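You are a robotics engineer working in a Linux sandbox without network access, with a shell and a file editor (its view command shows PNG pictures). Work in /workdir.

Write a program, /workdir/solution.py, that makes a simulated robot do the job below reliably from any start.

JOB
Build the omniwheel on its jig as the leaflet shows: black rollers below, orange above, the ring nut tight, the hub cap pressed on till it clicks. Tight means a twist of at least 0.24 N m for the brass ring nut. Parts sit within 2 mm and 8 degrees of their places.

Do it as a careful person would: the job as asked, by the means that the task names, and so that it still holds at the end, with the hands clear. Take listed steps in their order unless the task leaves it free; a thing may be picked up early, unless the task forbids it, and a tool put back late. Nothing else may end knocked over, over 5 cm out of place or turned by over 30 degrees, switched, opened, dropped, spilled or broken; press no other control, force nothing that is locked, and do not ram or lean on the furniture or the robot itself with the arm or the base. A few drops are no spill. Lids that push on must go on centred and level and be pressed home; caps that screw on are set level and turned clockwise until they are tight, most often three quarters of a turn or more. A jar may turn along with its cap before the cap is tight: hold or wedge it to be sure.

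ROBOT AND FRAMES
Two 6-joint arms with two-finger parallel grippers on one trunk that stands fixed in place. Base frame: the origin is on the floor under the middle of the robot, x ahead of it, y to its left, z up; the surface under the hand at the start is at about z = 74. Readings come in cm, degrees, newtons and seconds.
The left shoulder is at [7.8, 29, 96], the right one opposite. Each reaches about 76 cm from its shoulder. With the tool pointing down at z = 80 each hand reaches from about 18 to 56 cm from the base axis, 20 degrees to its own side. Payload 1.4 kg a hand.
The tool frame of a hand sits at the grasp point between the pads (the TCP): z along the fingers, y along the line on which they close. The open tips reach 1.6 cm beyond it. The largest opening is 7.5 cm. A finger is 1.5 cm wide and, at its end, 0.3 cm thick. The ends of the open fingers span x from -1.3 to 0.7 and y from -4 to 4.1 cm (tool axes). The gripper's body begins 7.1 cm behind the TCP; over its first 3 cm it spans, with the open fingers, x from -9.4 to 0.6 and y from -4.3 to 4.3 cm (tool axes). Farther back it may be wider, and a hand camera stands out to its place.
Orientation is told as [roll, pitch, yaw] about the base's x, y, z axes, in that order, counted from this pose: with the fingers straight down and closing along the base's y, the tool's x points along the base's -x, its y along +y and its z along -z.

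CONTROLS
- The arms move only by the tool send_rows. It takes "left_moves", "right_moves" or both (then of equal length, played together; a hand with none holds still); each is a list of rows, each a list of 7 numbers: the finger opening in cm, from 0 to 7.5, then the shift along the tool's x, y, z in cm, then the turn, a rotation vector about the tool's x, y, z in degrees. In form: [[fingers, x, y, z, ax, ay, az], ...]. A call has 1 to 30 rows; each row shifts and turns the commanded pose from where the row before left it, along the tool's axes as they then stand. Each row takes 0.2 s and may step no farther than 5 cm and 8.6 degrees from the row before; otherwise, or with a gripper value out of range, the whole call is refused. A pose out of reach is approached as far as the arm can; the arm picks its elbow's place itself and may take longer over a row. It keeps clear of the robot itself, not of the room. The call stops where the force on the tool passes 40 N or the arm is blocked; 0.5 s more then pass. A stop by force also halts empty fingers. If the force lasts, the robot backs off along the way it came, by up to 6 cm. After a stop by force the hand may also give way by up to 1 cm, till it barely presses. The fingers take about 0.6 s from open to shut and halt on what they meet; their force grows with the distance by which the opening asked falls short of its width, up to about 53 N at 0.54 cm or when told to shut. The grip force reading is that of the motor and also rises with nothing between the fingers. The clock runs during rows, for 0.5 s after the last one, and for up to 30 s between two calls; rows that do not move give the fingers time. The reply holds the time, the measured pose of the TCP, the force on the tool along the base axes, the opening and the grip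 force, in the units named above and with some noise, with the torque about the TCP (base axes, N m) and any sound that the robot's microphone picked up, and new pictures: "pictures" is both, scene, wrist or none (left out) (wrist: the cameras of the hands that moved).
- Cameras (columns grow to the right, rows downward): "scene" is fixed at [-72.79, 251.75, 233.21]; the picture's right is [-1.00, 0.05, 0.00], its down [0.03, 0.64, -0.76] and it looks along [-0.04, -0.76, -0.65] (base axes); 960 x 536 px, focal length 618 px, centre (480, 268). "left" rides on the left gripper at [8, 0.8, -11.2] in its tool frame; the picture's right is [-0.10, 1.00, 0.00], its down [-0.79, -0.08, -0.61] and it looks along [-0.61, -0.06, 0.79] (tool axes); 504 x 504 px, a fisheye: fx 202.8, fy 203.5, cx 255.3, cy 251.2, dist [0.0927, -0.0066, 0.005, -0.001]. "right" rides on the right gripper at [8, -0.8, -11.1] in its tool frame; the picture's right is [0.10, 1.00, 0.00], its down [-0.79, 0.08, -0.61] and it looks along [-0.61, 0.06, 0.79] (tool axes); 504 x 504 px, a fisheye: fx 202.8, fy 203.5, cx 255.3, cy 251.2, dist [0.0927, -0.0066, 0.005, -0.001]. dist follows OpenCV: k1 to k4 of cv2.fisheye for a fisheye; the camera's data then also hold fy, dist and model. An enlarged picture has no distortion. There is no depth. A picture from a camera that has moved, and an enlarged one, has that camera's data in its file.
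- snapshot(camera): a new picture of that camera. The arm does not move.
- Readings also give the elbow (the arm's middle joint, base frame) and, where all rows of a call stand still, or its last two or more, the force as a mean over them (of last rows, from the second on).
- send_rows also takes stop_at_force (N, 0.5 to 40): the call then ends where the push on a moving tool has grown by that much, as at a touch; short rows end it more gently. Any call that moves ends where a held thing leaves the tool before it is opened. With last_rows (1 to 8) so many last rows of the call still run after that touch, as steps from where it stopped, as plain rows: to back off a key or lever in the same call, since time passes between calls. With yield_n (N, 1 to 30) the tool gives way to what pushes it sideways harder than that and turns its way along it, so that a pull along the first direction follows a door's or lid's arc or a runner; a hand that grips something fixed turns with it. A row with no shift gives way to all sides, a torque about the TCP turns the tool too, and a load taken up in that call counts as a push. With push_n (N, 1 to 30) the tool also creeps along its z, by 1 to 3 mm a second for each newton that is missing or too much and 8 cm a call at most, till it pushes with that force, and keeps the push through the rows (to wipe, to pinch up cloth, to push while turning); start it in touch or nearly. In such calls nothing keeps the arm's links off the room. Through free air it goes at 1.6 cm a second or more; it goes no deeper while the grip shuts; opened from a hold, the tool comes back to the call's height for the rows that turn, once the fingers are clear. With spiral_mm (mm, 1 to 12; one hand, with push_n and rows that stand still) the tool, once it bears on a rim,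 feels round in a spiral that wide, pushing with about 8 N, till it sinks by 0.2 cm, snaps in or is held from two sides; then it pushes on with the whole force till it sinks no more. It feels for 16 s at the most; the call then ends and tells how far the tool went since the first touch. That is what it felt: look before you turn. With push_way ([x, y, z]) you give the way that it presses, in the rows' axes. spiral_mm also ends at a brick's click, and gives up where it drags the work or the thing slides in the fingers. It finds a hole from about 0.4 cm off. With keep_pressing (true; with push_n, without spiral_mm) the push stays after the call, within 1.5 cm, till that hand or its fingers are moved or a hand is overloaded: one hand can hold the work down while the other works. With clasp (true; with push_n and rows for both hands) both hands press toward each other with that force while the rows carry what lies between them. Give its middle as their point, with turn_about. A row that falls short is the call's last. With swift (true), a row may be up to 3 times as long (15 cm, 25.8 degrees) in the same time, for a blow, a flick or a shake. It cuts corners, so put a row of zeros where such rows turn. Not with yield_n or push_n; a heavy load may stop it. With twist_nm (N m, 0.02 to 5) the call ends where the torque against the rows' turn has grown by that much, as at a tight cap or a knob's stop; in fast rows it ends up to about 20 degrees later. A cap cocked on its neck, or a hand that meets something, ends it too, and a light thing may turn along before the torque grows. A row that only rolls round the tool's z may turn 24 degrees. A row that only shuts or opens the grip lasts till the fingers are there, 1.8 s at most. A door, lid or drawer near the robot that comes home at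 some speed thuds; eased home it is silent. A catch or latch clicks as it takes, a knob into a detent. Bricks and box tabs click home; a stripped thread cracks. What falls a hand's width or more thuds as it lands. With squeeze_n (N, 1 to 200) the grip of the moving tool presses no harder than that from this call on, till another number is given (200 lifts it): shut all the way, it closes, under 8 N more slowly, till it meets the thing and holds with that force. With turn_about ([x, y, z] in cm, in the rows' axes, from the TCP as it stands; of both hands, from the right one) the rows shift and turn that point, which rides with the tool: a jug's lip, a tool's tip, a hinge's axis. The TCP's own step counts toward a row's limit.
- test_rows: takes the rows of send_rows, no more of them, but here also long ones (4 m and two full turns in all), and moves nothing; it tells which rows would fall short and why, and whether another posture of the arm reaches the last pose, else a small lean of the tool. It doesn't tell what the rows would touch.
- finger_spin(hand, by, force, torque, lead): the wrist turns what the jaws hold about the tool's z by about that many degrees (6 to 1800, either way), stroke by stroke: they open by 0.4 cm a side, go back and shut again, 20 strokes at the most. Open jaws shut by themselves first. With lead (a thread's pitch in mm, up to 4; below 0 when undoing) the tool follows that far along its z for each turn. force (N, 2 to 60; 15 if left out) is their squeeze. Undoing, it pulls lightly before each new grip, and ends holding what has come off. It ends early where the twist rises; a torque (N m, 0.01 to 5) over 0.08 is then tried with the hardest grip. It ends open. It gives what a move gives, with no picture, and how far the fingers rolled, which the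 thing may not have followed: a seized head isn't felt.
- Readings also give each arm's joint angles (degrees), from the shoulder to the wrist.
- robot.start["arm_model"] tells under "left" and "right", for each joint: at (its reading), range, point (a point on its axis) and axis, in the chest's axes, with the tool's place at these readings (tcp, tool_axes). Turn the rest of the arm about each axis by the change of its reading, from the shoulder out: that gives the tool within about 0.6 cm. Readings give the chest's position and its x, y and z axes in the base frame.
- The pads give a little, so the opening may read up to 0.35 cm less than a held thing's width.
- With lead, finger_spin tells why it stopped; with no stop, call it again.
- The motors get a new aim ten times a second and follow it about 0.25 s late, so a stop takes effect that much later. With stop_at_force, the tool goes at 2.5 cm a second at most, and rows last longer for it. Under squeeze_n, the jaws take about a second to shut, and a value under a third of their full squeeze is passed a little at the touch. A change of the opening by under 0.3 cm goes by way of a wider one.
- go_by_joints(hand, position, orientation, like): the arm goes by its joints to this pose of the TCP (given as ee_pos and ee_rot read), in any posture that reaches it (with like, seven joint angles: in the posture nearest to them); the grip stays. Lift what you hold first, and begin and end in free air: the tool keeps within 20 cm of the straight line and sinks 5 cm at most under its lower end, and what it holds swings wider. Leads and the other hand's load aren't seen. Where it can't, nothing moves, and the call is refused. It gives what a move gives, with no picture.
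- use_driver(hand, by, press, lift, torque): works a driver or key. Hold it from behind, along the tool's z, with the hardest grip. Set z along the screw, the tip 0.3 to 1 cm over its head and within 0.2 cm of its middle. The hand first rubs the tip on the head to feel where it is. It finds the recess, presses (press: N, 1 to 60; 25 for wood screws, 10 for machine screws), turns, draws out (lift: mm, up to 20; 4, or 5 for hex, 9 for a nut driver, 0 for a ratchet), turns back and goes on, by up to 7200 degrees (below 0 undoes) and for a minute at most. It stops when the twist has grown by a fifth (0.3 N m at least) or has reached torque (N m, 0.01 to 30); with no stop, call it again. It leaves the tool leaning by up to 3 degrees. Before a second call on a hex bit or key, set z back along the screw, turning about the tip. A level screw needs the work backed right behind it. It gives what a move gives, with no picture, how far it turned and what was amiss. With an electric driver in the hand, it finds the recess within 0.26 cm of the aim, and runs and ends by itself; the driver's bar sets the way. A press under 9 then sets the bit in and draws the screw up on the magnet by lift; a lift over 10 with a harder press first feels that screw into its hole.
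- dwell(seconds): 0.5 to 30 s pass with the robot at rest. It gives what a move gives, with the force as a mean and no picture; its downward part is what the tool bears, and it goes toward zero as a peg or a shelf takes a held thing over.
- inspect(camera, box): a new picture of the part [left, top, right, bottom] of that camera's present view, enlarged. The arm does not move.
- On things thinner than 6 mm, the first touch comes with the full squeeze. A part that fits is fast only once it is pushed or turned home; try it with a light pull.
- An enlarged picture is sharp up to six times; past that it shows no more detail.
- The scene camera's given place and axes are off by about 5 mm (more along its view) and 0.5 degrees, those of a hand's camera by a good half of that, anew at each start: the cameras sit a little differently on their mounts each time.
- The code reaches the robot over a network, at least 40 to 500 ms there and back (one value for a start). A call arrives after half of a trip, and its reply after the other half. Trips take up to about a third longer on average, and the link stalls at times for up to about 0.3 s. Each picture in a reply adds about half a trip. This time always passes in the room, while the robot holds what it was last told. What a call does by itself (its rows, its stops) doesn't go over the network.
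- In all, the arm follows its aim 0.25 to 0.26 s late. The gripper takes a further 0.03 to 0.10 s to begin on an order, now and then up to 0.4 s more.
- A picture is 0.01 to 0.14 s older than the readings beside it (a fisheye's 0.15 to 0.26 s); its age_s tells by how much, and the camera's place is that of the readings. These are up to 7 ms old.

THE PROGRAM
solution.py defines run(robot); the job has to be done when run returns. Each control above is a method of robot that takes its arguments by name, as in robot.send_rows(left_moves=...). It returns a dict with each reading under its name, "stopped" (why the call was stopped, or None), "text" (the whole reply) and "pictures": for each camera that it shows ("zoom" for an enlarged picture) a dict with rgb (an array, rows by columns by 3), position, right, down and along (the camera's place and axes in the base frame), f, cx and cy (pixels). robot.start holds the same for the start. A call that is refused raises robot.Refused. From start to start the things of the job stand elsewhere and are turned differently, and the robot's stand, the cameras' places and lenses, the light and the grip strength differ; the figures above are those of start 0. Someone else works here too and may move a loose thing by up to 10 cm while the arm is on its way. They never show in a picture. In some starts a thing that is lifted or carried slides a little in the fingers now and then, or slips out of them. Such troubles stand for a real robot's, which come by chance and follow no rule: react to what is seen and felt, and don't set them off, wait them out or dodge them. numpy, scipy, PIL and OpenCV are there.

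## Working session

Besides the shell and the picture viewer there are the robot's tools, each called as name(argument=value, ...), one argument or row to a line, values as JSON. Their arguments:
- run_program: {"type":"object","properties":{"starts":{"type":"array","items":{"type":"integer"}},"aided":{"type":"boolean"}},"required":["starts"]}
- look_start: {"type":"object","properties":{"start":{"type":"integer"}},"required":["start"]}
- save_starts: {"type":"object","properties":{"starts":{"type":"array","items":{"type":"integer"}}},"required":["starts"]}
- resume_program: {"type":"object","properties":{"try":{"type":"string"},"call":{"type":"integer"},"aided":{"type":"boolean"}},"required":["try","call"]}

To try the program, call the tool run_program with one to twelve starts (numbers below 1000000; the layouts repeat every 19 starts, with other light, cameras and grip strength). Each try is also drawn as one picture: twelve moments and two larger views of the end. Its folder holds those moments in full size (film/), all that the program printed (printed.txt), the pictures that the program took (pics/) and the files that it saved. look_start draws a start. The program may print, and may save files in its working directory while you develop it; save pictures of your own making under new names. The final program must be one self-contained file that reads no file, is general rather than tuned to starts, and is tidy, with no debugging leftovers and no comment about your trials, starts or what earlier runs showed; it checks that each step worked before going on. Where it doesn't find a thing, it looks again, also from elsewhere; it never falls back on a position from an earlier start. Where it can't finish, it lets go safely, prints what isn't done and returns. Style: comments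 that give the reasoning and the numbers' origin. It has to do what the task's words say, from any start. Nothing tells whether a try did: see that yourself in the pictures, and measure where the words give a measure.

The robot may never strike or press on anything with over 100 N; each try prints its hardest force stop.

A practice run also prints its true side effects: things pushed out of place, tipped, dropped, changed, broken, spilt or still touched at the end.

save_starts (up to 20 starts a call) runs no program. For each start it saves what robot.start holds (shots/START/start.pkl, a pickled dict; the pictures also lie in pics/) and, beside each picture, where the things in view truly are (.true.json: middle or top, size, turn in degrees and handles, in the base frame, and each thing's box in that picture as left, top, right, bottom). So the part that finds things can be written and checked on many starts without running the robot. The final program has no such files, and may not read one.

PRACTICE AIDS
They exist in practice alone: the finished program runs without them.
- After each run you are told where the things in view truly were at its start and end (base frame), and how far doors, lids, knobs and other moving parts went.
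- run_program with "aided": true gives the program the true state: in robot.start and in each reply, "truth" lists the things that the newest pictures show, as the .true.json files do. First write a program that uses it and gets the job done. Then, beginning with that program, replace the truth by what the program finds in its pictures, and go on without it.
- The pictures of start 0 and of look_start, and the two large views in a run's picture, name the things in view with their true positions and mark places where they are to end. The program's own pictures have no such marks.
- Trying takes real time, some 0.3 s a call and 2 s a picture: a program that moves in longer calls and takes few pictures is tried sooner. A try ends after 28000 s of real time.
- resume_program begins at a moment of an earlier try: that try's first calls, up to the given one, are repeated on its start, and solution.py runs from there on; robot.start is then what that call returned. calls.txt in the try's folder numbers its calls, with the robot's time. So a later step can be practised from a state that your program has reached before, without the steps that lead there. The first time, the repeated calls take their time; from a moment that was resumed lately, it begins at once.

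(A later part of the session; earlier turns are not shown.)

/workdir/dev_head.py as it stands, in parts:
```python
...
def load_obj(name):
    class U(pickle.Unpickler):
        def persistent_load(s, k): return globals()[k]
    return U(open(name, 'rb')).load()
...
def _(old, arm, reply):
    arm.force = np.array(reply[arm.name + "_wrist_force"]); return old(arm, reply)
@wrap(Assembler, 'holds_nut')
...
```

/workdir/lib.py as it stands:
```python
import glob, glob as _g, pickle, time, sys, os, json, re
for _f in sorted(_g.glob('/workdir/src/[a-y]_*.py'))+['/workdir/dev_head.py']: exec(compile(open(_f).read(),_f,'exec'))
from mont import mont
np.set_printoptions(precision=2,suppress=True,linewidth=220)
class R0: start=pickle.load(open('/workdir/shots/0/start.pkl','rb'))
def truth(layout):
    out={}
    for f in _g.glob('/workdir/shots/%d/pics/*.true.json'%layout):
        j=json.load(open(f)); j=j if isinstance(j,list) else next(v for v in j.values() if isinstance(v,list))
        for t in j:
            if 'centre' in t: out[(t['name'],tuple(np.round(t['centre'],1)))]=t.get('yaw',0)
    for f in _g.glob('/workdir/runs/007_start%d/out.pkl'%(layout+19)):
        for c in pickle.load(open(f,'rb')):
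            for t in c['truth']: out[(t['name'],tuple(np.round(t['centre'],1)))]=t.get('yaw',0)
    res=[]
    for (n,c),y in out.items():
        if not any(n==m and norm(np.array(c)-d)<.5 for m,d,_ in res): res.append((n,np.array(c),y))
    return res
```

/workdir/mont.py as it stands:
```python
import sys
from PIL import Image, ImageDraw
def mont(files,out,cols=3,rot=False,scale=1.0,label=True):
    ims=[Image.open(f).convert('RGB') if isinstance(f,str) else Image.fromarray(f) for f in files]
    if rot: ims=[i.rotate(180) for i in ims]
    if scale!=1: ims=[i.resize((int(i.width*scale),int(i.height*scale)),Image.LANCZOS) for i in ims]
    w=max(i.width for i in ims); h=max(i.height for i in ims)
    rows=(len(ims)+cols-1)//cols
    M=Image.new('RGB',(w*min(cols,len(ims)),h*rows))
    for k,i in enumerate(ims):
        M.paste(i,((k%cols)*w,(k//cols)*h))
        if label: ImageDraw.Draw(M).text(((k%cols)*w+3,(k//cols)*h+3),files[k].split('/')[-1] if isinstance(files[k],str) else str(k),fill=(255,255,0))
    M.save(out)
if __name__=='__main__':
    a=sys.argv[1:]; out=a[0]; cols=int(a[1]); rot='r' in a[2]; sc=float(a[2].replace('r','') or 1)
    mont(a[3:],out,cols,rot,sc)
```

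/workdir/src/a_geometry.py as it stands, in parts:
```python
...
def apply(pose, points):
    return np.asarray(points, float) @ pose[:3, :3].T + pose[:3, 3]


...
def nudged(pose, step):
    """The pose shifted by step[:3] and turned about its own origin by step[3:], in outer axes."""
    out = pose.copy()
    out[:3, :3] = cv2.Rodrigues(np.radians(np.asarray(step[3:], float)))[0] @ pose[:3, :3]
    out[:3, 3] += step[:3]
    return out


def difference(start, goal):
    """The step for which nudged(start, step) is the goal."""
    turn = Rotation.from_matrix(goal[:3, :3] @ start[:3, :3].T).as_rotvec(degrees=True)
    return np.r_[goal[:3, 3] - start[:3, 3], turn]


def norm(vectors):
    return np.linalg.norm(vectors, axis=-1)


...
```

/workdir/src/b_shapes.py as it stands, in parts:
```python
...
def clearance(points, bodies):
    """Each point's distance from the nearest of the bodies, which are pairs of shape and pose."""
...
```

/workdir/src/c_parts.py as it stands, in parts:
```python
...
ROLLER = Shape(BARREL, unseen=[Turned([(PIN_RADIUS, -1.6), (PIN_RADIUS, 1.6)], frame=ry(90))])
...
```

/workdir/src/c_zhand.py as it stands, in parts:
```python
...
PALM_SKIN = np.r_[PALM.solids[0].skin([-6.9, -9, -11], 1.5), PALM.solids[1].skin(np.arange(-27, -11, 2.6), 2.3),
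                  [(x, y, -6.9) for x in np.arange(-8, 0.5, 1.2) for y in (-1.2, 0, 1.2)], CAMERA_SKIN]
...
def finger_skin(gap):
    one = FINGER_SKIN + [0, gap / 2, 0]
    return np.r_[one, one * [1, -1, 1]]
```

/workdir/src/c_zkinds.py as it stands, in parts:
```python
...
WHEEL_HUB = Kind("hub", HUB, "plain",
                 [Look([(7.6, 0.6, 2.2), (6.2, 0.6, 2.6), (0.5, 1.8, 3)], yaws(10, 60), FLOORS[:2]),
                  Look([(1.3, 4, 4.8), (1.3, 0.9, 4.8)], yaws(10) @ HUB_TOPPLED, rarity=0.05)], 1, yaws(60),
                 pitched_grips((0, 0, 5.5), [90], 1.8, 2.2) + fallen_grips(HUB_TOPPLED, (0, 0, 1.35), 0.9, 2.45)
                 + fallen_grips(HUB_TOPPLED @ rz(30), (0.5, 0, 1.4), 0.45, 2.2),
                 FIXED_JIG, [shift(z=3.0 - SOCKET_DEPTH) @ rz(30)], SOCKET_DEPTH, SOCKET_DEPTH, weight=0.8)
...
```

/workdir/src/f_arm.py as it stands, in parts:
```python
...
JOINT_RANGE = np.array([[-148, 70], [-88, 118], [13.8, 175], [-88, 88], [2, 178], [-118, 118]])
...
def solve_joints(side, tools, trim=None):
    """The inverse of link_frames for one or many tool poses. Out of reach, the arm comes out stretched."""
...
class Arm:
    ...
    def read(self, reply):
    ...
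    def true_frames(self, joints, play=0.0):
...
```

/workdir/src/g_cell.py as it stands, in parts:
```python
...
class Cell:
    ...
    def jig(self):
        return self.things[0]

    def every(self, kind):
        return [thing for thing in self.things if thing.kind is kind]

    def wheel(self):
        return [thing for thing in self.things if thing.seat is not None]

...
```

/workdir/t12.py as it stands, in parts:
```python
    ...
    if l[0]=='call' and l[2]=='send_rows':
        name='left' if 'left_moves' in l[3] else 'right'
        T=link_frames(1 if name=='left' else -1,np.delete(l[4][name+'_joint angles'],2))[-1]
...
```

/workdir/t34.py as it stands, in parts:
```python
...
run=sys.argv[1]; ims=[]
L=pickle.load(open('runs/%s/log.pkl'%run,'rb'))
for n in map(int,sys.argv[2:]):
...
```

```bash
cd /workdir && cat src/f_arm.py
```

```text
# ---------------------------------------------------------------- the arms

# Joint ranges and link lengths are those of the robot's arm model. The elbow's range begins where it is straight,
# and that of the first joint ends where the arm would meet the trunk.
JOINT_RANGE = np.array([[-148, 70], [-88, 118], [13.8, 175], [-88, 88], [2, 178], [-118, 118]])
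UPPER_ARM, FOREARM, FOREARM_RISE, WRIST_LINK = 26.4, 24.5, 6.0, 7.4
FULL_SPAN = UPPER_ARM + np.hypot(FOREARM, FOREARM_RISE)
WRIST_TO_TOOL = ry(90) @ shift(4.4, 0, 16.63)
BEAM_FRONT, BEAM_TOP = 15, 90       # of the beam that carries the shoulders, as the scene picture shows it
# Rough masses (link, kg, centre): they only have to tell how a joint's load changes with the posture.
LINK_MASSES = [(1, 1.3, [0, 0, 13]), (2, 0.9, [12, 0, 5]), (3, 0.45, [5, 0, 5]), (4, 0.35, [2, 0, 0]),
               (5, 0.7, [8, 0, -0.7])]
SOFTNESS = np.degrees(1 / np.array([80, 80, 80, 10, 10, 10]))    # degrees per N m, from the torque readings
FRICTION_LAG = np.array([0.2, 0.55, 0.25, 0.27, 0.33, 0.3])       # degrees by which a joint stops short of its aim
BASE_PLAY = 0.14    # the first joint carries no weight, so it trails its motor by this many degrees
# The arm's errors: base pose (6), joint offsets (6), give in degrees per N m (6), pose of the hand on the wrist (6).
# The usual values and their spread come from pictures of a fixed object taken in many postures.
USUAL_ERRORS = np.r_[0, 0, 0.35, 0, -0.95, 0,  0, 0.95, 0, 0, 0, 0,
                     0, 0.03, 0, 0.55, 1.1, 0,  0.05, 0, 0.05, -0.13, -0.38, 0]
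ERROR_SPREAD = np.r_[3, 3, 0.25, 0.25, 0.25, 4,  0.01, 0.45, 0.35, 0.3, 3, 3,
                     0.01, 0.03, 0.05, 0.2, 0.3, 0.15,  0.06, 0.03, 0.06, 0.1, 0.1, 0.05]
# Each degree of offset in the wrist's pitch comes with this shift of the whole arm, which takes most of it back.
TRIM = np.array([0.365, 0, -0.12])
PITCH_ERROR = 4 * np.r_[TRIM, np.eye(21)[6]]
ERROR_PRIOR = np.linalg.inv(np.diag(ERROR_SPREAD ** 2) + np.outer(PITCH_ERROR, PITCH_ERROR))


def link_frames(side, joints):
    """The frames after each joint, and the tool's. side: 1 left, -1 right."""
    frames = [shift(6, 30 * side, 96) @ rz(-side * joints[0])]
    for link in (shift(2) @ ry(joints[1]), shift(z=UPPER_ARM) @ ry(joints[2] - 90),
                 shift(FOREARM, 0, FOREARM_RISE) @ ry(joints[3]), shift(WRIST_LINK) @ rz(side * (joints[4] - 90)),
                 rx(-side * joints[5]), WRIST_TO_TOOL):
        frames.append(frames[-1] @ link)
    return np.array(frames)


def joint_axes(side, frames):
    return frames[range(6), :3, [2, 1, 1, 1, 2, 0]] * np.array([-side, 1, 1, 1, side, -side])[:, None]


def joint_loads(side, joints):
    frames = link_frames(side, joints)
    moments = np.zeros((6, 3))
    for link, mass, centre in LINK_MASSES:
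        levers = apply(frames[link], centre) - frames[:link + 1, :3, 3]
        moments[:link + 1, :2] += 0.0981 * mass * levers[:, 1::-1] * [-1, 1]
    return (moments * joint_axes(side, frames)).sum(1)


def least_slack(trim):
    """The elbow takes up the arm's trim r. With the span u short of full, that costs r^2 / 4u of reach,
    so stretching any further than this gains nothing."""
    return 0.6 * norm(trim) + 0.1


def solve_joints(side, tools, trim=None):
    """The inverse of link_frames for one or many tool poses. Out of reach, the arm comes out stretched."""
    wrist = tools @ inv(WRIST_TO_TOOL)
    x, y, z = np.moveaxis(wrist[..., :3, 3] - [6, 30 * side, 96], -1, 0)
    heading = np.arctan2(y, x)
    c, s = np.cos(heading)[..., None], np.sin(heading)[..., None]
    ahead, aside = c * wrist[..., 0, :] + s * wrist[..., 1, :], c * wrist[..., 1, :] - s * wrist[..., 0, :]
    dip = np.arctan2(-wrist[..., 2, 0], ahead[..., 0])
    swing, roll = np.arcsin(np.clip(aside[..., 0], -1, 1)), np.arctan2(-aside[..., 2], aside[..., 1])
    out, up = np.hypot(x, y) - 2 - WRIST_LINK * np.cos(dip), z + WRIST_LINK * np.sin(dip)
    span, forearm = np.hypot(out, up), np.hypot(FOREARM, FOREARM_RISE)
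    if trim is not None:
        slack, along = FULL_SPAN - span, (out * np.cos(heading) * trim[0] + up * trim[2]) / span
        span = FULL_SPAN - np.maximum((slack + np.sqrt(np.maximum(slack ** 2 - along ** 2, 0))) / 2, least_slack(trim))

    def corner(a, b, opposite):
        return np.arccos(np.clip((a ** 2 + b ** 2 - opposite ** 2) / (2 * a * b), -1, 1))

    shoulder = np.arctan2(out, up) - corner(span, UPPER_ARM, forearm)
    elbow = np.pi - corner(UPPER_ARM, forearm, span) + np.arctan2(FOREARM_RISE, FOREARM)
    return np.degrees(np.stack([-side * heading, shoulder, elbow, dip + np.pi / 2 - shoulder - elbow,
                                np.pi / 2 + side * swing, -side * roll], -1))


def camera_pose(picture):
    pose = shift(*picture["position"])
    pose[:3, :3] = Rotation.from_matrix(np.c_[picture["right"], picture["down"], picture["along"]]).as_matrix()
    return pose


class Arm:
    """One arm. Poses are true ones, as far as the arm has learnt its errors; joints are the motors' readings."""

    def __init__(self, robot, name):
        self.robot, self.name, self.side = robot, name, 1 if name == "left" else -1
        self.base = np.array([6, 30 * self.side, 96])
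        self.errors, self.sightings = USUAL_ERRORS.copy(), []
        self.joints, self.play, self.opening, self.burden, self.mat = None, 0.0, WIDEST, 0.0, None
        self.read(robot.start)
        self.lens = robot.start["pictures"][name]
        self.aim = self.told_pose       # the commanded pose, from which the next row counts
        self.adrift = False             # whether that pose is known only roughly
        self.told_mount = inv(self.told_pose) @ camera_pose(self.lens)
        self.mount = self.told_mount

    # ---- where the tool is

    def read(self, reply):
        # The joint angles give the finer orientation, the tool's reading the finer position.
        told = link_frames(self.side, np.delete(reply[self.name + "_joint angles"], 2))[-1]
        told[:3, 3] = reply[self.name + "_ee_pos"]
        self.pass_through(solve_joints(self.side, told))
        self.gap = reply[self.name + "_finger_gap"]
        self.torque = np.array(reply[self.name + "_ft_torque"])
        return reply

    def pass_through(self, joints):
        if self.joints is not None:
            self.play = np.clip(self.play + self.joints[0] - joints[0], -BASE_PLAY, BASE_PLAY)
        self.joints = joints

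    def _ends(self):
        base = shift(*self.base)
        return nudged(base, self.errors[:6]) @ inv(base), nudged(np.eye(4), self.errors[18:])

    def _bend(self, loads):
        return self.errors[6:12] + self.errors[12:18] * loads

    @property
    def trim(self):
        return USUAL_ERRORS[:3] + TRIM * self.errors[9]

    def _stretch(self, frames):
        """The direction from shoulder to wrist, the trim along it, and how far the span is short of full."""
        span = frames[3, :3, 3] - frames[1, :3, 3]
        return unit(span), self.trim @ unit(span), max(FULL_SPAN - norm(span), 0.8 * least_slack(self.trim))

    def true_frames(self, joints, play=0.0):
        base, hand = self._ends()
        bend = self._bend(joint_loads(self.side, joints)) + [play, 0, 0, 0, 0, 0]
        frames = base @ link_frames(self.side, joints + bend)
        direction, along, slack = self._stretch(frames)
        frames[3:, :3, 3] -= direction * along ** 2 / (4 * slack)
        frames[-1] = frames[-1] @ hand
        return frames

    @property
    def told_pose(self):
        return link_frames(self.side, self.joints)[-1]

    @property
    def pose(self):
        return self.true_frames(self.joints, self.play)[-1]

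    def joints_for(self, tools):
        """The joint readings at which the tool has this pose. Many poses share one estimate of the give."""
        base, hand = self._ends()
        bent = solve_joints(self.side, inv(base) @ tools @ inv(hand), self.trim)
        joints = bent - self._bend(np.array([0, 10, 5.5, 0.8, 0, 0]))
        return bent - self._bend(joint_loads(self.side, joints)) if joints.ndim == 1 else joints

    def room(self, joints):
        """Degrees from each joint to the nearer end of its range."""
        low = JOINT_RANGE[:, 0] + np.eye(6)[2] * (2 * np.degrees(np.arccos(1 - least_slack(self.trim) / FULL_SPAN)) + 1)
        return np.minimum(joints - low, JOINT_RANGE[:, 1] - joints)

    def beam_gap(self, tools):
        """How far the hand's camera, which stands out toward the robot, stays off the shoulders' beam."""
        points = placed(inv(self._ends()[0]) @ tools, CAMERA_SKIN)
        return np.maximum(points[..., 0] - BEAM_FRONT, points[..., 2] - BEAM_TOP).min(-1)

    def learn(self, seen, true, weights=np.ones(6)):
        """Refits the errors, given that what this arm sees at one pose truly has the other."""
        others = [s for s in self.sightings if np.abs(s[0] - self.joints).max() > 5 or (s[-1] != weights).any()]
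        self.sightings = others + [(self.joints, self.play, inv(self.pose) @ seen, true, weights)]
        for _ in range(4 if len(self.sightings) < 10 else 1):
            matrix, vector = ERROR_PRIOR, ERROR_PRIOR @ (USUAL_ERRORS - self.errors)
            for joints, play, in_tool, goal, weight in self.sightings:
                frames = self.true_frames(joints, play)
                there, tool_axes = frames[-1] @ in_tool, frames[-1, :3, :3].T

                def turns(axes, pivots):
                    return np.c_[np.radians(np.cross(axes, there[:3, 3] - pivots)), axes]

                by_joint = turns(joint_axes(self.side, frames), frames[:6, :3, 3])
                slopes = np.vstack([np.eye(3, 6), turns(np.eye(3), self.base), by_joint,
                                    by_joint * joint_loads(self.side, joints)[:, None],
                                    tool_axes @ np.eye(3, 6), turns(tool_axes, frames[-1, :3, 3])])
                # What the model leaves unexplained is about 0.7 mm and 0.2 degrees; far more counts for less.
                miss, scale = difference(there, goal), weight / np.repeat([0.07, 0.2], 3)
                scale = scale ** 2 / np.sqrt(1 + (norm(miss * scale) / 5) ** 2)
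                matrix, vector = matrix + slopes * scale @ slopes.T, vector + slopes * scale @ miss
            self.errors = self.errors + np.linalg.solve(matrix, vector)

    # ---- pictures

    def _view(self, picture):
        self.pass_through(solve_joints(self.side, camera_pose(picture) @ inv(self.told_mount)))
        tool = self.pose
        return View(picture, tool @ self.mount, hand_bodies(tool, self.gap))

    def glance(self):
        glance = Glance(self._view(self.robot.snapshot(camera=self.name)["pictures"][self.name]))
        self.mat = glance.mat
        return glance

    @property
    def camera(self):
        tool = self.pose
        return Camera(self.lens, tool @ self.mount, hand_bodies(tool, self.gap))

    def sees(self, centre, radius, within, clear=0.9):
        """Whether this ball is near enough, this much clear of the hand, and seen from well above."""
        camera = self.camera
        pixels = camera.pixels(camera.facing(centre, np.r_[circle(radius), circle(radius / 3)]))
        sight = centre - camera.pose[:3, 3]
        if norm(sight) > within or unit(sight)[2] > -0.6 or not camera.shows(pixels).all():
            return False
        return open_sight(camera)[tuple(pixels.astype(int).T[::-1])].mean() > clear

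    def zoom(self, *balls):
        """An enlarged picture of these balls, each a centre and a radius."""
        camera = self.camera
        pixels = camera.pixels(np.vstack([camera.facing(centre, circle(radius)) for centre, radius in balls]))
        half = np.clip(np.ptp(pixels, axis=0).max() / 2, camera.size[0] / 12, 150)     # sharp up to six times
        middle = np.clip((pixels.min(0) + pixels.max(0)) / 2, half, camera.size - half)
        box = [int(v) for v in (*(middle - half), *(middle + half))]
        return self._view(self.robot.inspect(camera=self.name, box=box)["pictures"]["zoom"])

    def find_mount(self):
        """The camera sits a little off its told place; the open fingers in its picture tell how."""
        picture = self.robot.inspect(camera=self.name, box=[140, 140, 370, 370])["pictures"]["zoom"]
        view = View(picture, self.told_mount, [(PALM, np.eye(4))])
        fit = best_of(fit_pose(view, OPEN_FINGERS, np.eye(4), [0.5] * 6, reach=reach) for reach in (0.25, 0.5, 0.9))
        if fit.support > 0.55:
            self.mount = inv(fit.pose) @ self.told_mount
        return fit.support > 0.55

    # ---- moves

    def send(self, aims, **options):
        """Plays a row for each of these aims. Rows count to two decimals, so the aim is kept track of in the same way."""
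        rows = []
        for aim in aims:
            step = np.round(difference(np.eye(4), inv(self.aim) @ aim), 2)
            self.aim = self.aim @ nudged(np.eye(4), step)
            rows.append([round(float(self.opening), 2), *step.tolist()])
        fell_short = False
        for first in range(0, len(rows), 30):
            reply = self.read(self.robot.send_rows(**{self.name + "_moves": rows[first:first + 30]}, **options))
            fell_short |= "out of reach" in reply["text"]
            if reply["stopped"]:
                break
        if reply["stopped"] or fell_short:
            self.aim, self.adrift = self.told_pose, True
        return reply

    def anchor(self):
        """A stop sets the aims of both arms to about where they are. An absolute move on the spot makes it known exactly."""
        pose = self.told_pose
        angles = Rotation.from_matrix((pose @ DOWN)[:3, :3]).as_euler("xyz", degrees=True)
        with suppress(self.robot.Refused):
            reply = self.read(self.robot.go_by_joints(hand=self.name, position=pose[:3, 3].tolist(), orientation=angles.tolist(),
                                                      like=np.insert(self.joints, 2, 0).tolist()))
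            self.aim, self.adrift = pose, bool(reply["stopped"])

    def _steps_along(self, postures):
        tools = [link_frames(self.side, joints)[-1] for joints in postures]
        return np.array([difference(np.eye(4), inv(a) @ b) for a, b in zip(tools, tools[1:])])

    def _paced(self, path, stride, swing):
        """Postures along the path, one for each row."""
        fine = np.vstack([path[:1]] + [np.linspace(a, b, int(np.abs(b - a).max() / 3) + 2)[1:] for a, b in zip(path, path[1:])])
        steps = self._steps_along(fine)
        # The angle by which the elbow takes up the trim changes by 1 degree a row at most, however fast the arm goes.
        stretches = [self._stretch(link_frames(self.side, joints)) for joints in fine]
        taken_up = np.degrees([along * np.sqrt(2 / (FULL_SPAN * slack)) for _, along, slack in stretches])
        effort = np.r_[0, np.cumsum(np.max([norm(steps[:, :3]) / stride, norm(steps[:, 3:]) / swing, np.abs(np.diff(taken_up)) / 0.9,
                                            np.abs(np.diff(fine, axis=0)).max(1) / 12], axis=0))]
        marks = np.linspace(0, effort[-1], int(effort[-1]) + 2)
        return np.stack([np.interp(marks, effort, column) for column in fine.T], 1)

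    def strain(self, joints, lift):
        """How far beyond these joints the aim has to lie for the tool to push up by so many newtons."""
        frames = link_frames(self.side, joints)
        levers = np.cross(joint_axes(self.side, frames), apply(frames[-1], [0, 0, 1]) - frames[:6, :3, 3])[:, 2] / 100
        return (SOFTNESS + self.errors[12:18]) * levers * lift

    def follow(self, *legs, stride=3.5, swing=8.2, press=0.0, lead=0.0, **options):
        """Goes through each leg's joint readings in rows of at most stride cm and swing degrees, with a row of rest
        between the legs. press: the downward force. lead: how far the aim runs ahead of the joints, till the last row."""
        postures = [solve_joints(self.side, self.aim)]
        for leg in legs:
            leg = [joints + lead + self.strain(joints, self.burden - press) for joints in leg]
            postures += list(self._paced(np.r_[postures[-1:], np.clip(leg, *JOINT_RANGE.T)], stride, swing))
        if np.any(lead):
            postures += [postures[-1], postures[-1] - lead]
        for joints in postures:
            if abs(joints[0] - postures[-1][0]) > 4 * BASE_PLAY:
                self.pass_through(joints)
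        return self.send([link_frames(self.side, joints)[-1] for joints in postures[2:]], **options)

    def line(self, start, goal):
        """Joint readings along the straight way between two poses."""
        way = difference(start, goal)
        count = int(max(norm(way[:3]) / 0.8, norm(way[3:]) / 4)) + 1
        return [self.joints_for(nudged(start, way * (k + 1) / count)) for k in range(count)]

    def glide(self, goal, stride=0.6, **options):
        """A short straight move, with the aim ahead of each joint by as much as friction holds it back."""
        path = np.array(self.line(self.pose, goal))
        # The first motor has to cross its play to move the arm; once the arm is there, it rests in the middle of it.
        path[:, 0] += 0.8 * np.clip(3 * (path[-1, 0] - self.joints[0] - self.play), -BASE_PLAY, BASE_PLAY)
        return self.follow(path, stride=stride, lead=FRICTION_LAG * np.tanh((path[-1] - self.joints) / 0.22), **options)

    def settle(self, goal, tolerance=0.07, stride=0.6):
        """Brings the tool to a pose in free air and tells how far off it ends. Each move scatters by about 1 mm, so it may take a few."""
        for _ in range(7):
            miss = difference(goal, self.pose)
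            if norm(miss[:2]) < tolerance and abs(miss[2]) < 0.14 and norm(miss[3:]) < 0.8:
                break
            self.glide(goal, stride)
            if self.pose[2, 3] > goal[2, 3] + 0.6:      # something holds it up
                break
        return norm(difference(goal, self.pose)[:3])

    def set_fingers(self, opening, **options):
        self.opening = min(opening, WIDEST)
        return self.send([self.aim] * 2, **options)
```

```bash
cd /workdir && cat > t23.py <<'E'
from lib import *
L=pickle.load(open('runs/%s/log.pkl'%sys.argv[1],'rb')); a,b=int(sys.argv[2]),int(sys.argv[3])
for l in L:
    if a<=l[1]<=b:
        if l[0]=='call' and l[2]=='send_rows':
            kw=l[3]; r=l[4]; s='left' if 'left_moves' in kw else 'right'
            print(l[1],l[2],len(kw[s+'_moves']),'q',np.array(r[s+'_joint angles']),'pos',np.array(r[s+'_ee_pos']),'elbow',r[s+'_elbow'],'F',r[s+'_wrist_force'],r['clock'], r['text'][:r['text'].find('\n')][:200])
        if l[0]=='glide': print('      want',l[4],'got',l[5])
E
python t23.py 048_start174 257 282
```

```text
257 send_rows 2 q [ -1.8  22.8   0.  145.6 -25.1  72.2 -26.2] pos [40.17 27.83 76.08] elbow [17.94, 30.38, 120.52] F [-0.2, -0.8, -0.2] 472.0 clock: 472.0
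258 send_rows 16 q [ 7.  72.   0.  39.1 80.5 52.1  1. ] pos [48.12 14.49 81.81] elbow [32.94, 26.71, 104.03] F [0.7, 0.4, 1.9] 476.1 clock: 476.1
260 send_rows 5 q [ 7.4 79.7  0.  27.1 86.7 52.6 -1.9] pos [48.39 14.42 80.29] elbow [33.72, 26.39, 100.92] F [8.1, -0.1, -0.3] 479.5 clock: 479.5
      want [ 7.44 80.24 26.34 90.39 52.55 -2.04] got [ 7.41 79.59 27.31 86.6  52.6  -1.89]
261 send_rows 3 q [ 7.6 80.4  0.  25.8 86.5 52.4 -1.9] pos [48.69 14.14 80.13] elbow [33.92, 26.29, 100.39] F [-5.1, 1.4, 2.6] 480.9 clock: 480.9
      want [ 7.44 80.24 26.34 90.39 52.55 -2.04] got [ 7.65 80.5  25.6  86.56 52.39 -1.84]
262 send_rows 3 q [ 7.4 80.1  0.  26.5 86.7 52.4 -2. ] pos [48.52 14.35 80.22] elbow [33.72, 26.33, 100.58] F [0.0, 0.2, -0.1] 482.3 clock: 482.3
      want [ 7.44 80.24 26.34 90.39 52.55 -2.04] got [ 7.42 80.22 26.17 86.89 52.4  -1.98]
263 send_rows 3 q [ 7.3 80.6  0.  25.1 86.5 52.4 -1.9] pos [48.95 14.35 80.22] elbow [33.89, 26.59, 100.42] F [-1.7, 1.2, 1.5] 484.2 clock: 484.2
      want [ 7.44 80.24 26.34 90.39 52.55 -2.04] got [ 7.34 80.56 25.12 86.5  52.39 -1.85]
264 send_rows 3 q [ 7.3 79.9  0.  26.8 86.7 52.4 -1.9] pos [48.48 14.42 80.26] elbow [33.71, 26.35, 100.7] F [3.2, -0.6, -0.5] 485.6 clock: 485.6
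      want [ 7.44 80.24 26.34 90.39 52.55 -2.04] got [ 7.33 79.88 26.83 86.67 52.39 -1.87]
265 send_rows 3 q [ 7.2 80.1  0.  26.4 86.5 52.4 -1.8] pos [48.67 14.48 80.23] elbow [33.77, 26.63, 100.58] F [7.4, -1.6, -2.2] 487.2 clock: 487.2
      want [ 7.44 80.24 26.34 90.39 52.55 -2.04] got [ 7.21 80.16 26.19 86.64 52.4  -1.78]
266 send_rows 3 q [ 7.5 79.8  0.  27.4 86.5 52.4 -1.9] pos [48.35 14.32 80.15] elbow [33.39, 26.12, 100.51] F [3.9, -0.5, -0.1] 488.5 clock: 488.5
      want [ 7.44 80.24 26.34 90.39 52.55 -2.04] got [ 7.49 80.18 26.58 86.95 52.4  -1.92]
268 send_rows 4 q [ 7.6 80.5  0.  25.7 86.4 51.9 -6.7] pos [48.76 14.38 79.92] elbow [33.52, 26.12, 100.16] F [-9.0, 1.9, 3.8] 491.9 clock: 491.9
      want [ 7.69 80.59 26.34 92.37 52.49 -6.98] got [ 7.57 80.69 25.35 86.59 51.91 -6.74]
269 send_rows 3 q [ 7.6 80.1  0.  26.4 86.6 52.  -6.9] pos [48.55 14.43 80.09] elbow [33.66, 26.31, 100.58] F [7.3, 0.7, -0.5] 493.3 clock: 493.3
      want [ 7.69 80.59 26.34 92.37 52.49 -6.98] got [ 7.58 80.18 26.11 86.82 52.   -6.92]
270 send_rows 3 q [ 7.6 80.3  0.  25.6 86.4 52.  -6.9] pos [48.82 14.42 80.06] elbow [33.77, 26.0, 100.36] F [-9.3, 0.7, 2.2] 494.7 clock: 494.7
      want [ 7.69 80.59 26.34 92.37 52.49 -6.98] got [ 7.55 80.16 25.95 86.23 52.01 -6.96]
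271 send_rows 4 q [ 7.7 80.4  0.  26.  86.5 52.2 -7. ] pos [48.63 14.42 79.91] elbow [33.77, 26.0, 100.36] F [-12.0, 0.5, 2.0] 496.4 clock: 496.4
      want [ 7.69 80.59 26.34 92.37 52.49 -6.98] got [ 7.65 80.66 25.4  86.88 52.21 -7.06]
272 send_rows 3 q [ 7.7 79.7  0.  27.3 86.6 52.3 -6.8] pos [48.31 14.45 80.  ] elbow [33.77, 26.2, 100.67] F [2.9, 0.4, 0.5] 497.8 clock: 497.8
      want [ 7.69 80.59 26.34 92.37 52.49 -6.98] got [ 7.68 79.82 27.13 86.66 52.3  -6.82]
273 send_rows 3 q [ 7.5 80.4  0.  25.4 86.4 52.2 -6.9] pos [48.9  14.51 79.99] elbow [33.92, 26.36, 100.42] F [-0.8, 2.0, 2.4] 499.3 clock: 499.3
      want [ 7.69 80.59 26.34 92.37 52.49 -6.98] got [ 7.48 80.39 25.53 86.3  52.2  -6.92]
274 send_rows 3 q [ 7.7 78.9  0.  29.  85.8 52.3 -6.7] pos [48.17 14.48 79.97] elbow [33.68, 26.25, 100.91] F [5.7, 0.9, 0.7] 500.6 clock: 500.6
      want [ 7.69 80.59 26.34 92.37 52.49 -6.98] got [ 7.66 78.91 29.1  85.72 52.31 -6.75]
275 send_rows 20 q [37.4 65.9  0.  55.7 73.4 77.5 35.5] pos [34.56  0.44 77.69] elbow [26.43, 14.39, 106.87] F [-4.2, 2.8, 1.7] 505.5 clock: 505.5
276 send_rows 9 q [38.  66.6  0.  56.1 71.9 77.2 35.6] pos [34.38  0.01 76.89] elbow [26.37, 13.85, 106.7] F [0.3, -2.5, 0.2] 508.1 clock: 508.1
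      want [37.54 67.61 56.45 71.32 77.84 35.62] got [37.97 66.65 56.02 71.94 77.21 35.57]
277 send_rows 2 q [38.3 66.7  0.  56.  71.5 77.  35.4] pos [34.3  -0.24 76.82] elbow [26.75, 13.72, 106.3] F [-1.5, -0.5, 0.9] 509.5 clock: 509.5
278 send_rows 7 q [37.7 66.3  0.  54.3 74.  77.  35.1] pos [34.66 -0.02 77.91] elbow [26.69, 13.95, 106.61] F [-5.9, 5.5, 0.5] 511.7 clock: 511.7
      want [37.81 66.4  53.64 74.22 77.1  35.06] got [37.72 66.34 54.25 74.   76.99 35.12]
279 send_rows 9 q [16.5 54.3  0.  51.9 63.3 66.4 -9.9] pos [50.88 10.49 87.01] elbow [28.4, 23.39, 111.19] F [-2.5, 0.3, -0.4] 514.3 clock: 514.3
281 send_rows 8 q [ 36.5  52.4   0.   55.8  59.7 110.6  11. ] pos [48.19  5.11 86.47] elbow [24.4, 16.84, 112.25] F [-4.1, 2.5, -1.5] 517.3 clock: 517.3
```

```bash
cd /workdir && cat > t24.py <<'E'
from lib import *
d='runs/048_start174/'
L=pickle.load(open(d+'log.pkl','rb'))
c,view,_=load_obj(d+'h267.pkl'); arm=c.working
aim=arm.aim
print('trim',arm.trim,'d4',arm.errors[9], 'hub',c.every(WHEEL_HUB)[0].middle)
for l in L:
    if l[0]=='call' and l[2]=='send_rows' and 268<=l[1]<=281:
        for r in l[3]['left_moves']:
            aim=aim@nudged(np.eye(4),np.array(r[1:]))
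            if l[1]>=274:
                q=solve_joints(1,aim); T=arm.true_frames(q)[-1]
                B=[t.body for t in c.wheel()]
                print(l[1],q,T[:3,3],'finger %.2f palm %.2f held %.2f'%(clearance(apply(T,finger_skin(2)),B).min(),clearance(apply(T,PALM_SKIN),B).min(),clearance(apply(T@c.in_hand,ROLLER.edges[:,:3]),B).min()), 'wrist',arm.true_frames(q)[3,:3,3])
E
python t24.py; ls runs/048_start174/film; head -c 600 runs/048_start174/calls.txt
```

```text
trim [0.19 0.   0.29] d4 0.5126628873722732 hub [47.79  9.34 80.61]
274 [ 7.98 80.94 26.62 87.99 52.7  -7.05] [47.09 13.97 79.34] finger 0.04 palm 1.50 held -0.31 wrist [58.24 21.99 98.52]
274 [ 7.98 80.94 26.62 87.99 52.7  -7.05] [47.09 13.97 79.34] finger 0.04 palm 1.50 held -0.31 wrist [58.24 21.99 98.52]
274 [ 7.8  80.62 26.21 87.8  52.41 -6.97] [47.44 13.99 79.69] finger 0.17 palm 1.50 held 0.03 wrist [58.25 22.16 98.99]
275 [ 7.54 78.4  27.9  87.37 52.24 -6.74] [47.67 14.11 80.81] finger 0.50 palm 1.50 held 0.59 wrist [ 58.12  22.42 100.23]
275 [ 7.54 77.8  26.27 88.03 52.24 -6.73] [48.15 14.06 81.81] finger 1.25 palm 1.50 held 1.49 wrist [ 58.09  22.42 101.47]
275 [ 7.55 75.72 26.39 87.97 52.24 -6.72] [48.62 14.01 83.3 ] finger 1.49 palm 1.50 held 1.49 wrist [ 57.87  22.44 103.28]
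275 [ 7.55 75.72 26.39 87.97 52.24 -6.72] [48.62 14.01 83.3 ] finger 1.49 palm 1.50 held 1.49 wrist [ 57.87  22.44 103.28]
275 [ 7.55 73.04 26.33 88.   52.24 -6.73] [49.17 13.95 85.33] finger 1.49 palm 1.50 held 1.49 wrist [ 57.48  22.48 105.67]
275 [ 9.45 71.23 26.39 87.97 53.87 -4.03] [48.98 12.69 86.54] finger 1.49 palm 1.50 held 1.31 wrist [ 56.96  20.8  107.23]
275 [12.46 70.88 26.3  88.02 56.45  0.22] [48.2  10.77 86.62] finger 0.73 palm 1.50 held 0.03 wrist [ 56.43  18.1  107.58]
275 [15.46 70.8  26.34 88.   59.    4.45] [47.32  8.9  86.45] finger -0.41 palm 1.50 held 0.42 wrist [ 55.83  15.44 107.63]
275 [18.37 71.18 26.36 87.98 61.49  8.57] [46.33  7.15 85.94] finger 0.50 palm 1.50 held 1.17 wrist [ 55.19  12.86 107.29]
275 [20.24 70.92 27.62 88.   63.09 11.21] [45.37  6.15 85.6 ] finger 1.14 palm 1.50 held 1.49 wrist [ 54.68  11.23 106.96]
275 [21.46 69.73 30.85 88.01 64.13 12.93] [44.15  5.74 85.4 ] finger 1.23 palm 1.50 held 1.49 wrist [ 54.21  10.22 106.58]
275 [23.67 68.22 35.13 88.   66.01 16.06] [42.27  4.95 85.07] finger 1.49 palm 1.50 held 1.50 wrist [ 53.3    8.42 106.01]
275 [26.19 66.82 38.83 88.   68.17 19.62] [40.4   4.08 84.83] finger 1.50 palm 1.50 held 1.50 wrist [ 52.16   6.44 105.59]
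275 [28.86 65.6  43.   86.33 70.45 23.39] [38.77  3.12 84.06] finger 1.49 palm 1.50 held 1.50 wrist [ 50.83   4.42 104.8 ]
275 [31.66 64.58 46.89 83.62 72.84 27.33] [37.42  2.01 83.03] finger 1.49 palm 1.50 held 1.50 wrist [ 49.33   2.4  103.96]
275 [32.97 65.18 49.88 80.09 73.94 29.19] [36.79  1.52 81.12] finger 1.49 palm 1.49 held 1.50 wrist [ 48.61   1.49 102.14]
275 [34.59 65.76 52.72 76.77 75.31 31.46] [35.97  0.96 79.3 ] finger 1.49 palm 1.49 held 1.50 wrist [ 47.65   0.41 100.43]
275 [37.51 65.14 55.83 74.44 77.8  35.6 ] [34.49  0.01 78.29] finger 1.50 palm 1.50 held 1.50 wrist [45.84 -1.46 99.62]
275 [37.51 65.14 55.83 74.44 77.8  35.6 ] [34.49  0.01 78.29] finger 1.50 palm 1.50 held 1.50 wrist [45.84 -1.46 99.62]
275 [37.53 66.14 56.21 73.06 77.8  35.61] [34.49  0.   77.3 ] finger 1.44 palm 1.49 held 1.50 wrist [45.83 -1.46 98.63]
276 [37.57 66.41 56.32 72.78 77.82 35.63] [34.44  0.01 77.04] finger 1.46 palm 1.49 held 1.50 wrist [45.81 -1.49 98.36]
276 [37.62 66.73 56.33 72.54 77.86 35.65] [34.4   0.01 76.78] finger 1.49 palm 1.49 held 1.50 wrist [45.79 -1.53 98.08]
276 [37.66 67.   56.43 72.27 77.89 35.67] [34.35  0.02 76.53] finger 1.35 palm 1.49 held 1.50 wrist [45.77 -1.55 97.82]
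276 [37.7  67.28 56.5  71.97 77.94 35.69] [34.32  0.03 76.26] finger 1.35 palm 1.29 held 1.50 wrist [45.74 -1.57 97.55]
276 [37.73 67.56 56.56 71.69 78.   35.7 ] [34.29  0.04 76.01] finger 1.37 palm 1.04 held 1.50 wrist [45.72 -1.59 97.29]
276 [37.76 67.84 56.63 71.41 78.05 35.7 ] [34.26  0.06 75.75] finger 1.36 palm 0.78 held 1.50 wrist [45.71 -1.6  97.03]
276 [37.79 68.14 56.68 71.12 78.1  35.71] [34.23  0.08 75.49] finger 1.38 palm 0.75 held 1.50 wrist [45.68 -1.62 96.76]
276 [37.79 68.14 56.68 71.12 78.1  35.71] [34.23  0.08 75.49] finger 1.38 palm 0.75 held 1.50 wrist [45.68 -1.62 96.76]
276 [37.65 67.58 56.44 71.39 77.8  35.62] [34.43 -0.05 76.  ] finger 1.38 palm 1.03 held 1.50 wrist [45.78 -1.54 97.33]
277 [37.65 67.58 56.44 71.39 77.8  35.62] [34.43 -0.05 76.  ] finger 1.38 palm 1.03 held 1.50 wrist [45.78 -1.54 97.33]
277 [37.65 67.58 56.44 71.39 77.8  35.62] [34.43 -0.05 76.  ] finger 1.38 palm 1.03 held 1.50 wrist [45.78 -1.54 97.33]
278 [37.65 67.17 55.97 71.85 77.63 35.44] [34.59 -0.21 76.47] finger 1.50 palm 1.49 held 1.50 wrist [45.83 -1.58 97.86]
278 [37.65 66.77 55.53 72.28 77.46 35.27] [34.72 -0.36 76.94] finger 1.50 palm 1.49 held 1.50 wrist [45.87 -1.62 98.38]
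278 [37.65 66.38 55.02 72.75 77.3  35.07] [34.87 -0.51 77.42] finger 1.50 palm 1.50 held 1.50 wrist [45.91 -1.65 98.92]
278 [37.63 66.05 54.45 73.36 77.19 34.92] [35.   -0.61 77.9 ] finger 1.50 palm 1.50 held 1.50 wrist [45.97 -1.68 99.44]
278 [37.5  66.   53.38 74.5  77.22 34.8 ] [35.17 -0.61 78.4 ] finger 1.50 palm 1.49 held 1.50 wrist [46.14 -1.67 99.93]
278 [37.5  66.   53.38 74.5  77.22 34.8 ] [35.17 -0.61 78.4 ] finger 1.50 palm 1.49 held 1.50 wrist [46.14 -1.67 99.93]
278 [37.69 66.39 53.66 74.22 77.1  35.05] [34.93 -0.66 78.03] finger 1.50 palm 1.50 held 1.50 wrist [46.03 -1.79 99.49]
279 [37.85 65.45 53.85 75.29 77.   35.11] [34.68 -0.66 78.81] finger 1.50 palm 1.50 held 1.50 wrist [ 45.88  -1.86 100.2 ]
279 [37.85 65.45 53.85 75.29 77.   35.11] [34.68 -0.66 78.81] finger 1.50 palm 1.50 held 1.50 wrist [ 45.88  -1.86 100.2 ]
279 [34.43 63.5  53.6  73.33 75.27 27.9 ] [37.31  0.5  80.04] finger 1.49 palm 1.49 held 1.50 wrist [ 47.48   0.68 101.96]
279 [31.02 61.58 53.31 71.42 73.56 20.71] [39.92  1.87 81.33] finger 1.49 palm 1.50 held 1.50 wrist [ 48.86   3.32 103.72]
279 [27.79 59.49 52.29 70.63 71.93 13.92] [42.38  3.37 83.14] finger 1.49 palm 1.50 held 1.50 wrist [ 49.97   5.91 105.92]
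279 [25.1  57.59 49.56 72.02 70.59  8.26] [44.41  4.78 85.65] finger 1.49 palm 1.50 held 1.50 wrist [ 50.74   8.12 108.71]
279 [22.64 56.32 45.91 73.95 69.35  3.07] [46.22  6.18 88.11] finger 1.50 palm 1.50 held 1.50 wrist [ 51.3   10.19 111.37]
279 [19.35 54.8  47.48 69.94 67.69 -3.85] [48.59  8.22 88.49] finger 1.50 palm 1.50 held 1.50 wrist [ 51.88  12.98 111.94]
279 [ 16.4   53.35  52.14  63.15  66.19 -10.08] [50.65 10.21 87.55] finger 1.50 palm 1.50 held 1.50 wrist [ 52.21  15.51 111.08]
281 [16.52 54.13 51.61 63.65 66.32 -9.89] [50.52 10.17 87.15] finger 1.50 palm 1.50 held 1.50 wrist [ 52.38  15.36 110.67]
281 [16.53 54.12 51.62 63.64 66.33 -9.88] [50.52 10.16 87.15] finger 1.50 palm 1.50 held 1.50 wrist [ 52.38  15.36 110.68]
281 [19.65 53.72 50.5  64.85 73.35 -6.58] [50.07  9.32 87.48] finger 1.50 palm 1.50 held 1.50 wrist [ 51.53  12.83 111.5 ]
281 [23.03 53.37 49.56 65.81 80.91 -3.  ] [49.65  8.44 87.84] finger 1.50 palm 1.50 held 1.50 wrist [ 50.46  10.16 112.18]
281 [26.42 52.97 50.4  65.03 88.5   0.59] [49.25  7.56 87.68] finger 1.50 palm 1.50 held 1.50 wrist [ 49.23   7.55 112.13]
281 [29.8  52.61 51.53 63.93 96.08  4.18] [48.88  6.67 87.57] finger 1.50 palm 1.50 held 1.50 wrist [ 47.85   5.03 111.91]
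281 [ 33.17  52.25  53.14  62.34 103.64   7.74] [48.52  5.75 87.46] finger 1.50 palm 1.50 held 1.50 wrist [ 46.33   2.62 111.48]
281 [ 36.42  52.13  55.74  59.56 110.9   11.18] [48.17  4.8  86.9 ] finger 1.50 palm 1.50 held 1.50 wrist [ 44.75   0.39 110.42]
00_0s.png
01_37s.png
02_74s.png
03_113s.png
04_162s.png
05_226s.png
06_359s.png
07_495s.png
08_647s.png
09_760s.png
10_892s.png
11_1000s.png
1 1.7 s send_rows
2 2.7 s go_by_joints
3 4.5 s send_rows
4 4.8 s inspect
5 7.6 s send_rows
6 7.9 s snapshot
7 8.4 s inspect
8 11.0 s send_rows
9 11.3 s snapshot
10 11.8 s inspect
11 14.7 s send_rows
12 15.1 s snapshot
13 15.5 s inspect
14 17.9 s send_rows
15 18.1 s snapshot
16 20.6 s send_rows
17 20.9 s snapshot
18 23.0 s send_rows
19 23.3 s inspect
20 25.9 s send_rows
21 26.2 s inspect
22 30.2 s send_rows
23 31.2 s go_by_joints
24 33.4 s send_rows
25 33.7 s inspect
26 36.7 s send_rows
27 37.0 s snapshot
28 37.5 s inspect
29 40.2 s send_rows
30 40.5 s snapshot
31 41.0 s inspect
32 43.8 s send_
```

```bash
cd /workdir && cat > t25.py <<'E'
from lib import *
from multiprocessing import Pool
def job(d):
    out=[]
    L=pickle.load(open(d+'/log.pkl','rb')); glides={l[1] for l in L if l[0]=='glide'}
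    states={int(f[-7:-4]):f for f in glob.glob(d+'/state???.pkl')}
    c=None; nclip=0
    for l in L:
        if l[0]=='glide':
            over=np.maximum(l[4]-JOINT_RANGE[:,1],JOINT_RANGE[:,0]-l[4])
            if over.max()>0.5: out.append('glide%d j%d %.1f'%(l[1],over.argmax(),over.max()))
        if l[0]!='call': continue
        if l[1]-1 in states: c=load_obj(states[l[1]-1])
        if c is None: continue
        kw,r=l[3],l[4]
        if l[2]=='go_by_joints':
            a=c.arms[kw['hand']=='right']; a.aim=a.told_pose
        if l[2]!='send_rows': continue
        a=c.arms['right_moves' in kw]; B=[t.body for t in c.wheel()]
        worst=9; clip=False; T0=None
        for row in kw[a.name+'_moves']:
            a.aim=a.aim@nudged(np.eye(4),np.array(row[1:])); q=solve_joints(a.side,a.aim); T=a.true_frames(q)[-1]
            clip|=np.minimum(q-JOINT_RANGE[:,0],JOINT_RANGE[:,1]-q).min()<0.1
            if T0 is not None and B and l[1] not in glides and norm((T-T0)[:2,3])>0.6 and norm((T[:3,3]-c.jig.middle)[:2])<25:
                for TT in (T,nudged(T0,difference(T0,T)/2)):
                    worst=min(worst,clearance(apply(TT,np.r_[finger_skin(a.gap),PALM_SKIN]),B).min())
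            T0=T
        nclip+=clip
        if worst<0.9: out.append('MOVE%d %.2f%s'%(l[1],worst,' clip' if clip else ''))
        a.read(r)
        if r['stopped'] or 'out of reach' in r['text']: a.aim=a.told_pose
    return d,nclip,out
with Pool(2) as p:
    for r in p.imap(job,sorted(sum([glob.glob('runs/%s_start*'%a) for a in sys.argv[1:]],[]))): print(*r,flush=True)
E
time python t25.py 047 048
```

```text
runs/047_start158 0 []
runs/047_start159 1 []
runs/047_start160 0 ['MOVE731 -0.91']
runs/047_start161 0 []
runs/047_start162 0 ['MOVE768 -0.35']
runs/047_start163 0 []
runs/047_start164 0 ['MOVE758 -0.15', 'MOVE759 -0.44']
runs/047_start166 0 []
runs/047_start168 0 []
runs/047_start169 0 ['MOVE775 -0.35', 'MOVE776 0.03', 'MOVE777 -0.51']
runs/047_start170 0 ['MOVE699 -0.37', 'MOVE700 -0.83']
runs/047_start175 0 []
runs/048_start1000 0 []
runs/048_start167 1 []
runs/048_start171 0 []
runs/048_start172 1 ['MOVE704 -0.35']
runs/048_start173 0 ['MOVE799 -0.75']
runs/048_start174 15 ['glide260 j3 2.4', 'glide261 j3 2.4', 'glide262 j3 2.4', 'glide263 j3 2.4', 'glide264 j3 2.4', 'glide265 j3 2.4', 'glide266 j3 2.4', 'glide268 j3 4.4', 'glide269 j3 4.4', 'glide270 j3 4.4', 'glide271 j3 4.4', 'glide272 j3 4.4', 'glide273 j3 4.4', 'glide274 j3 4.4', 'MOVE275 -0.37 clip']
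runs/048_start176 0 []
runs/048_start184 0 []
runs/048_start2001 0 []
runs/048_start30002 1 []
runs/048_start400003 1 []
runs/048_start77777 0 ['MOVE858 -0.19', 'MOVE859 0.07', 'MOVE860 -0.38', 'MOVE861 0.04']
real	0m17.236s
user	0m33.055s
sys	0m0.236s
```

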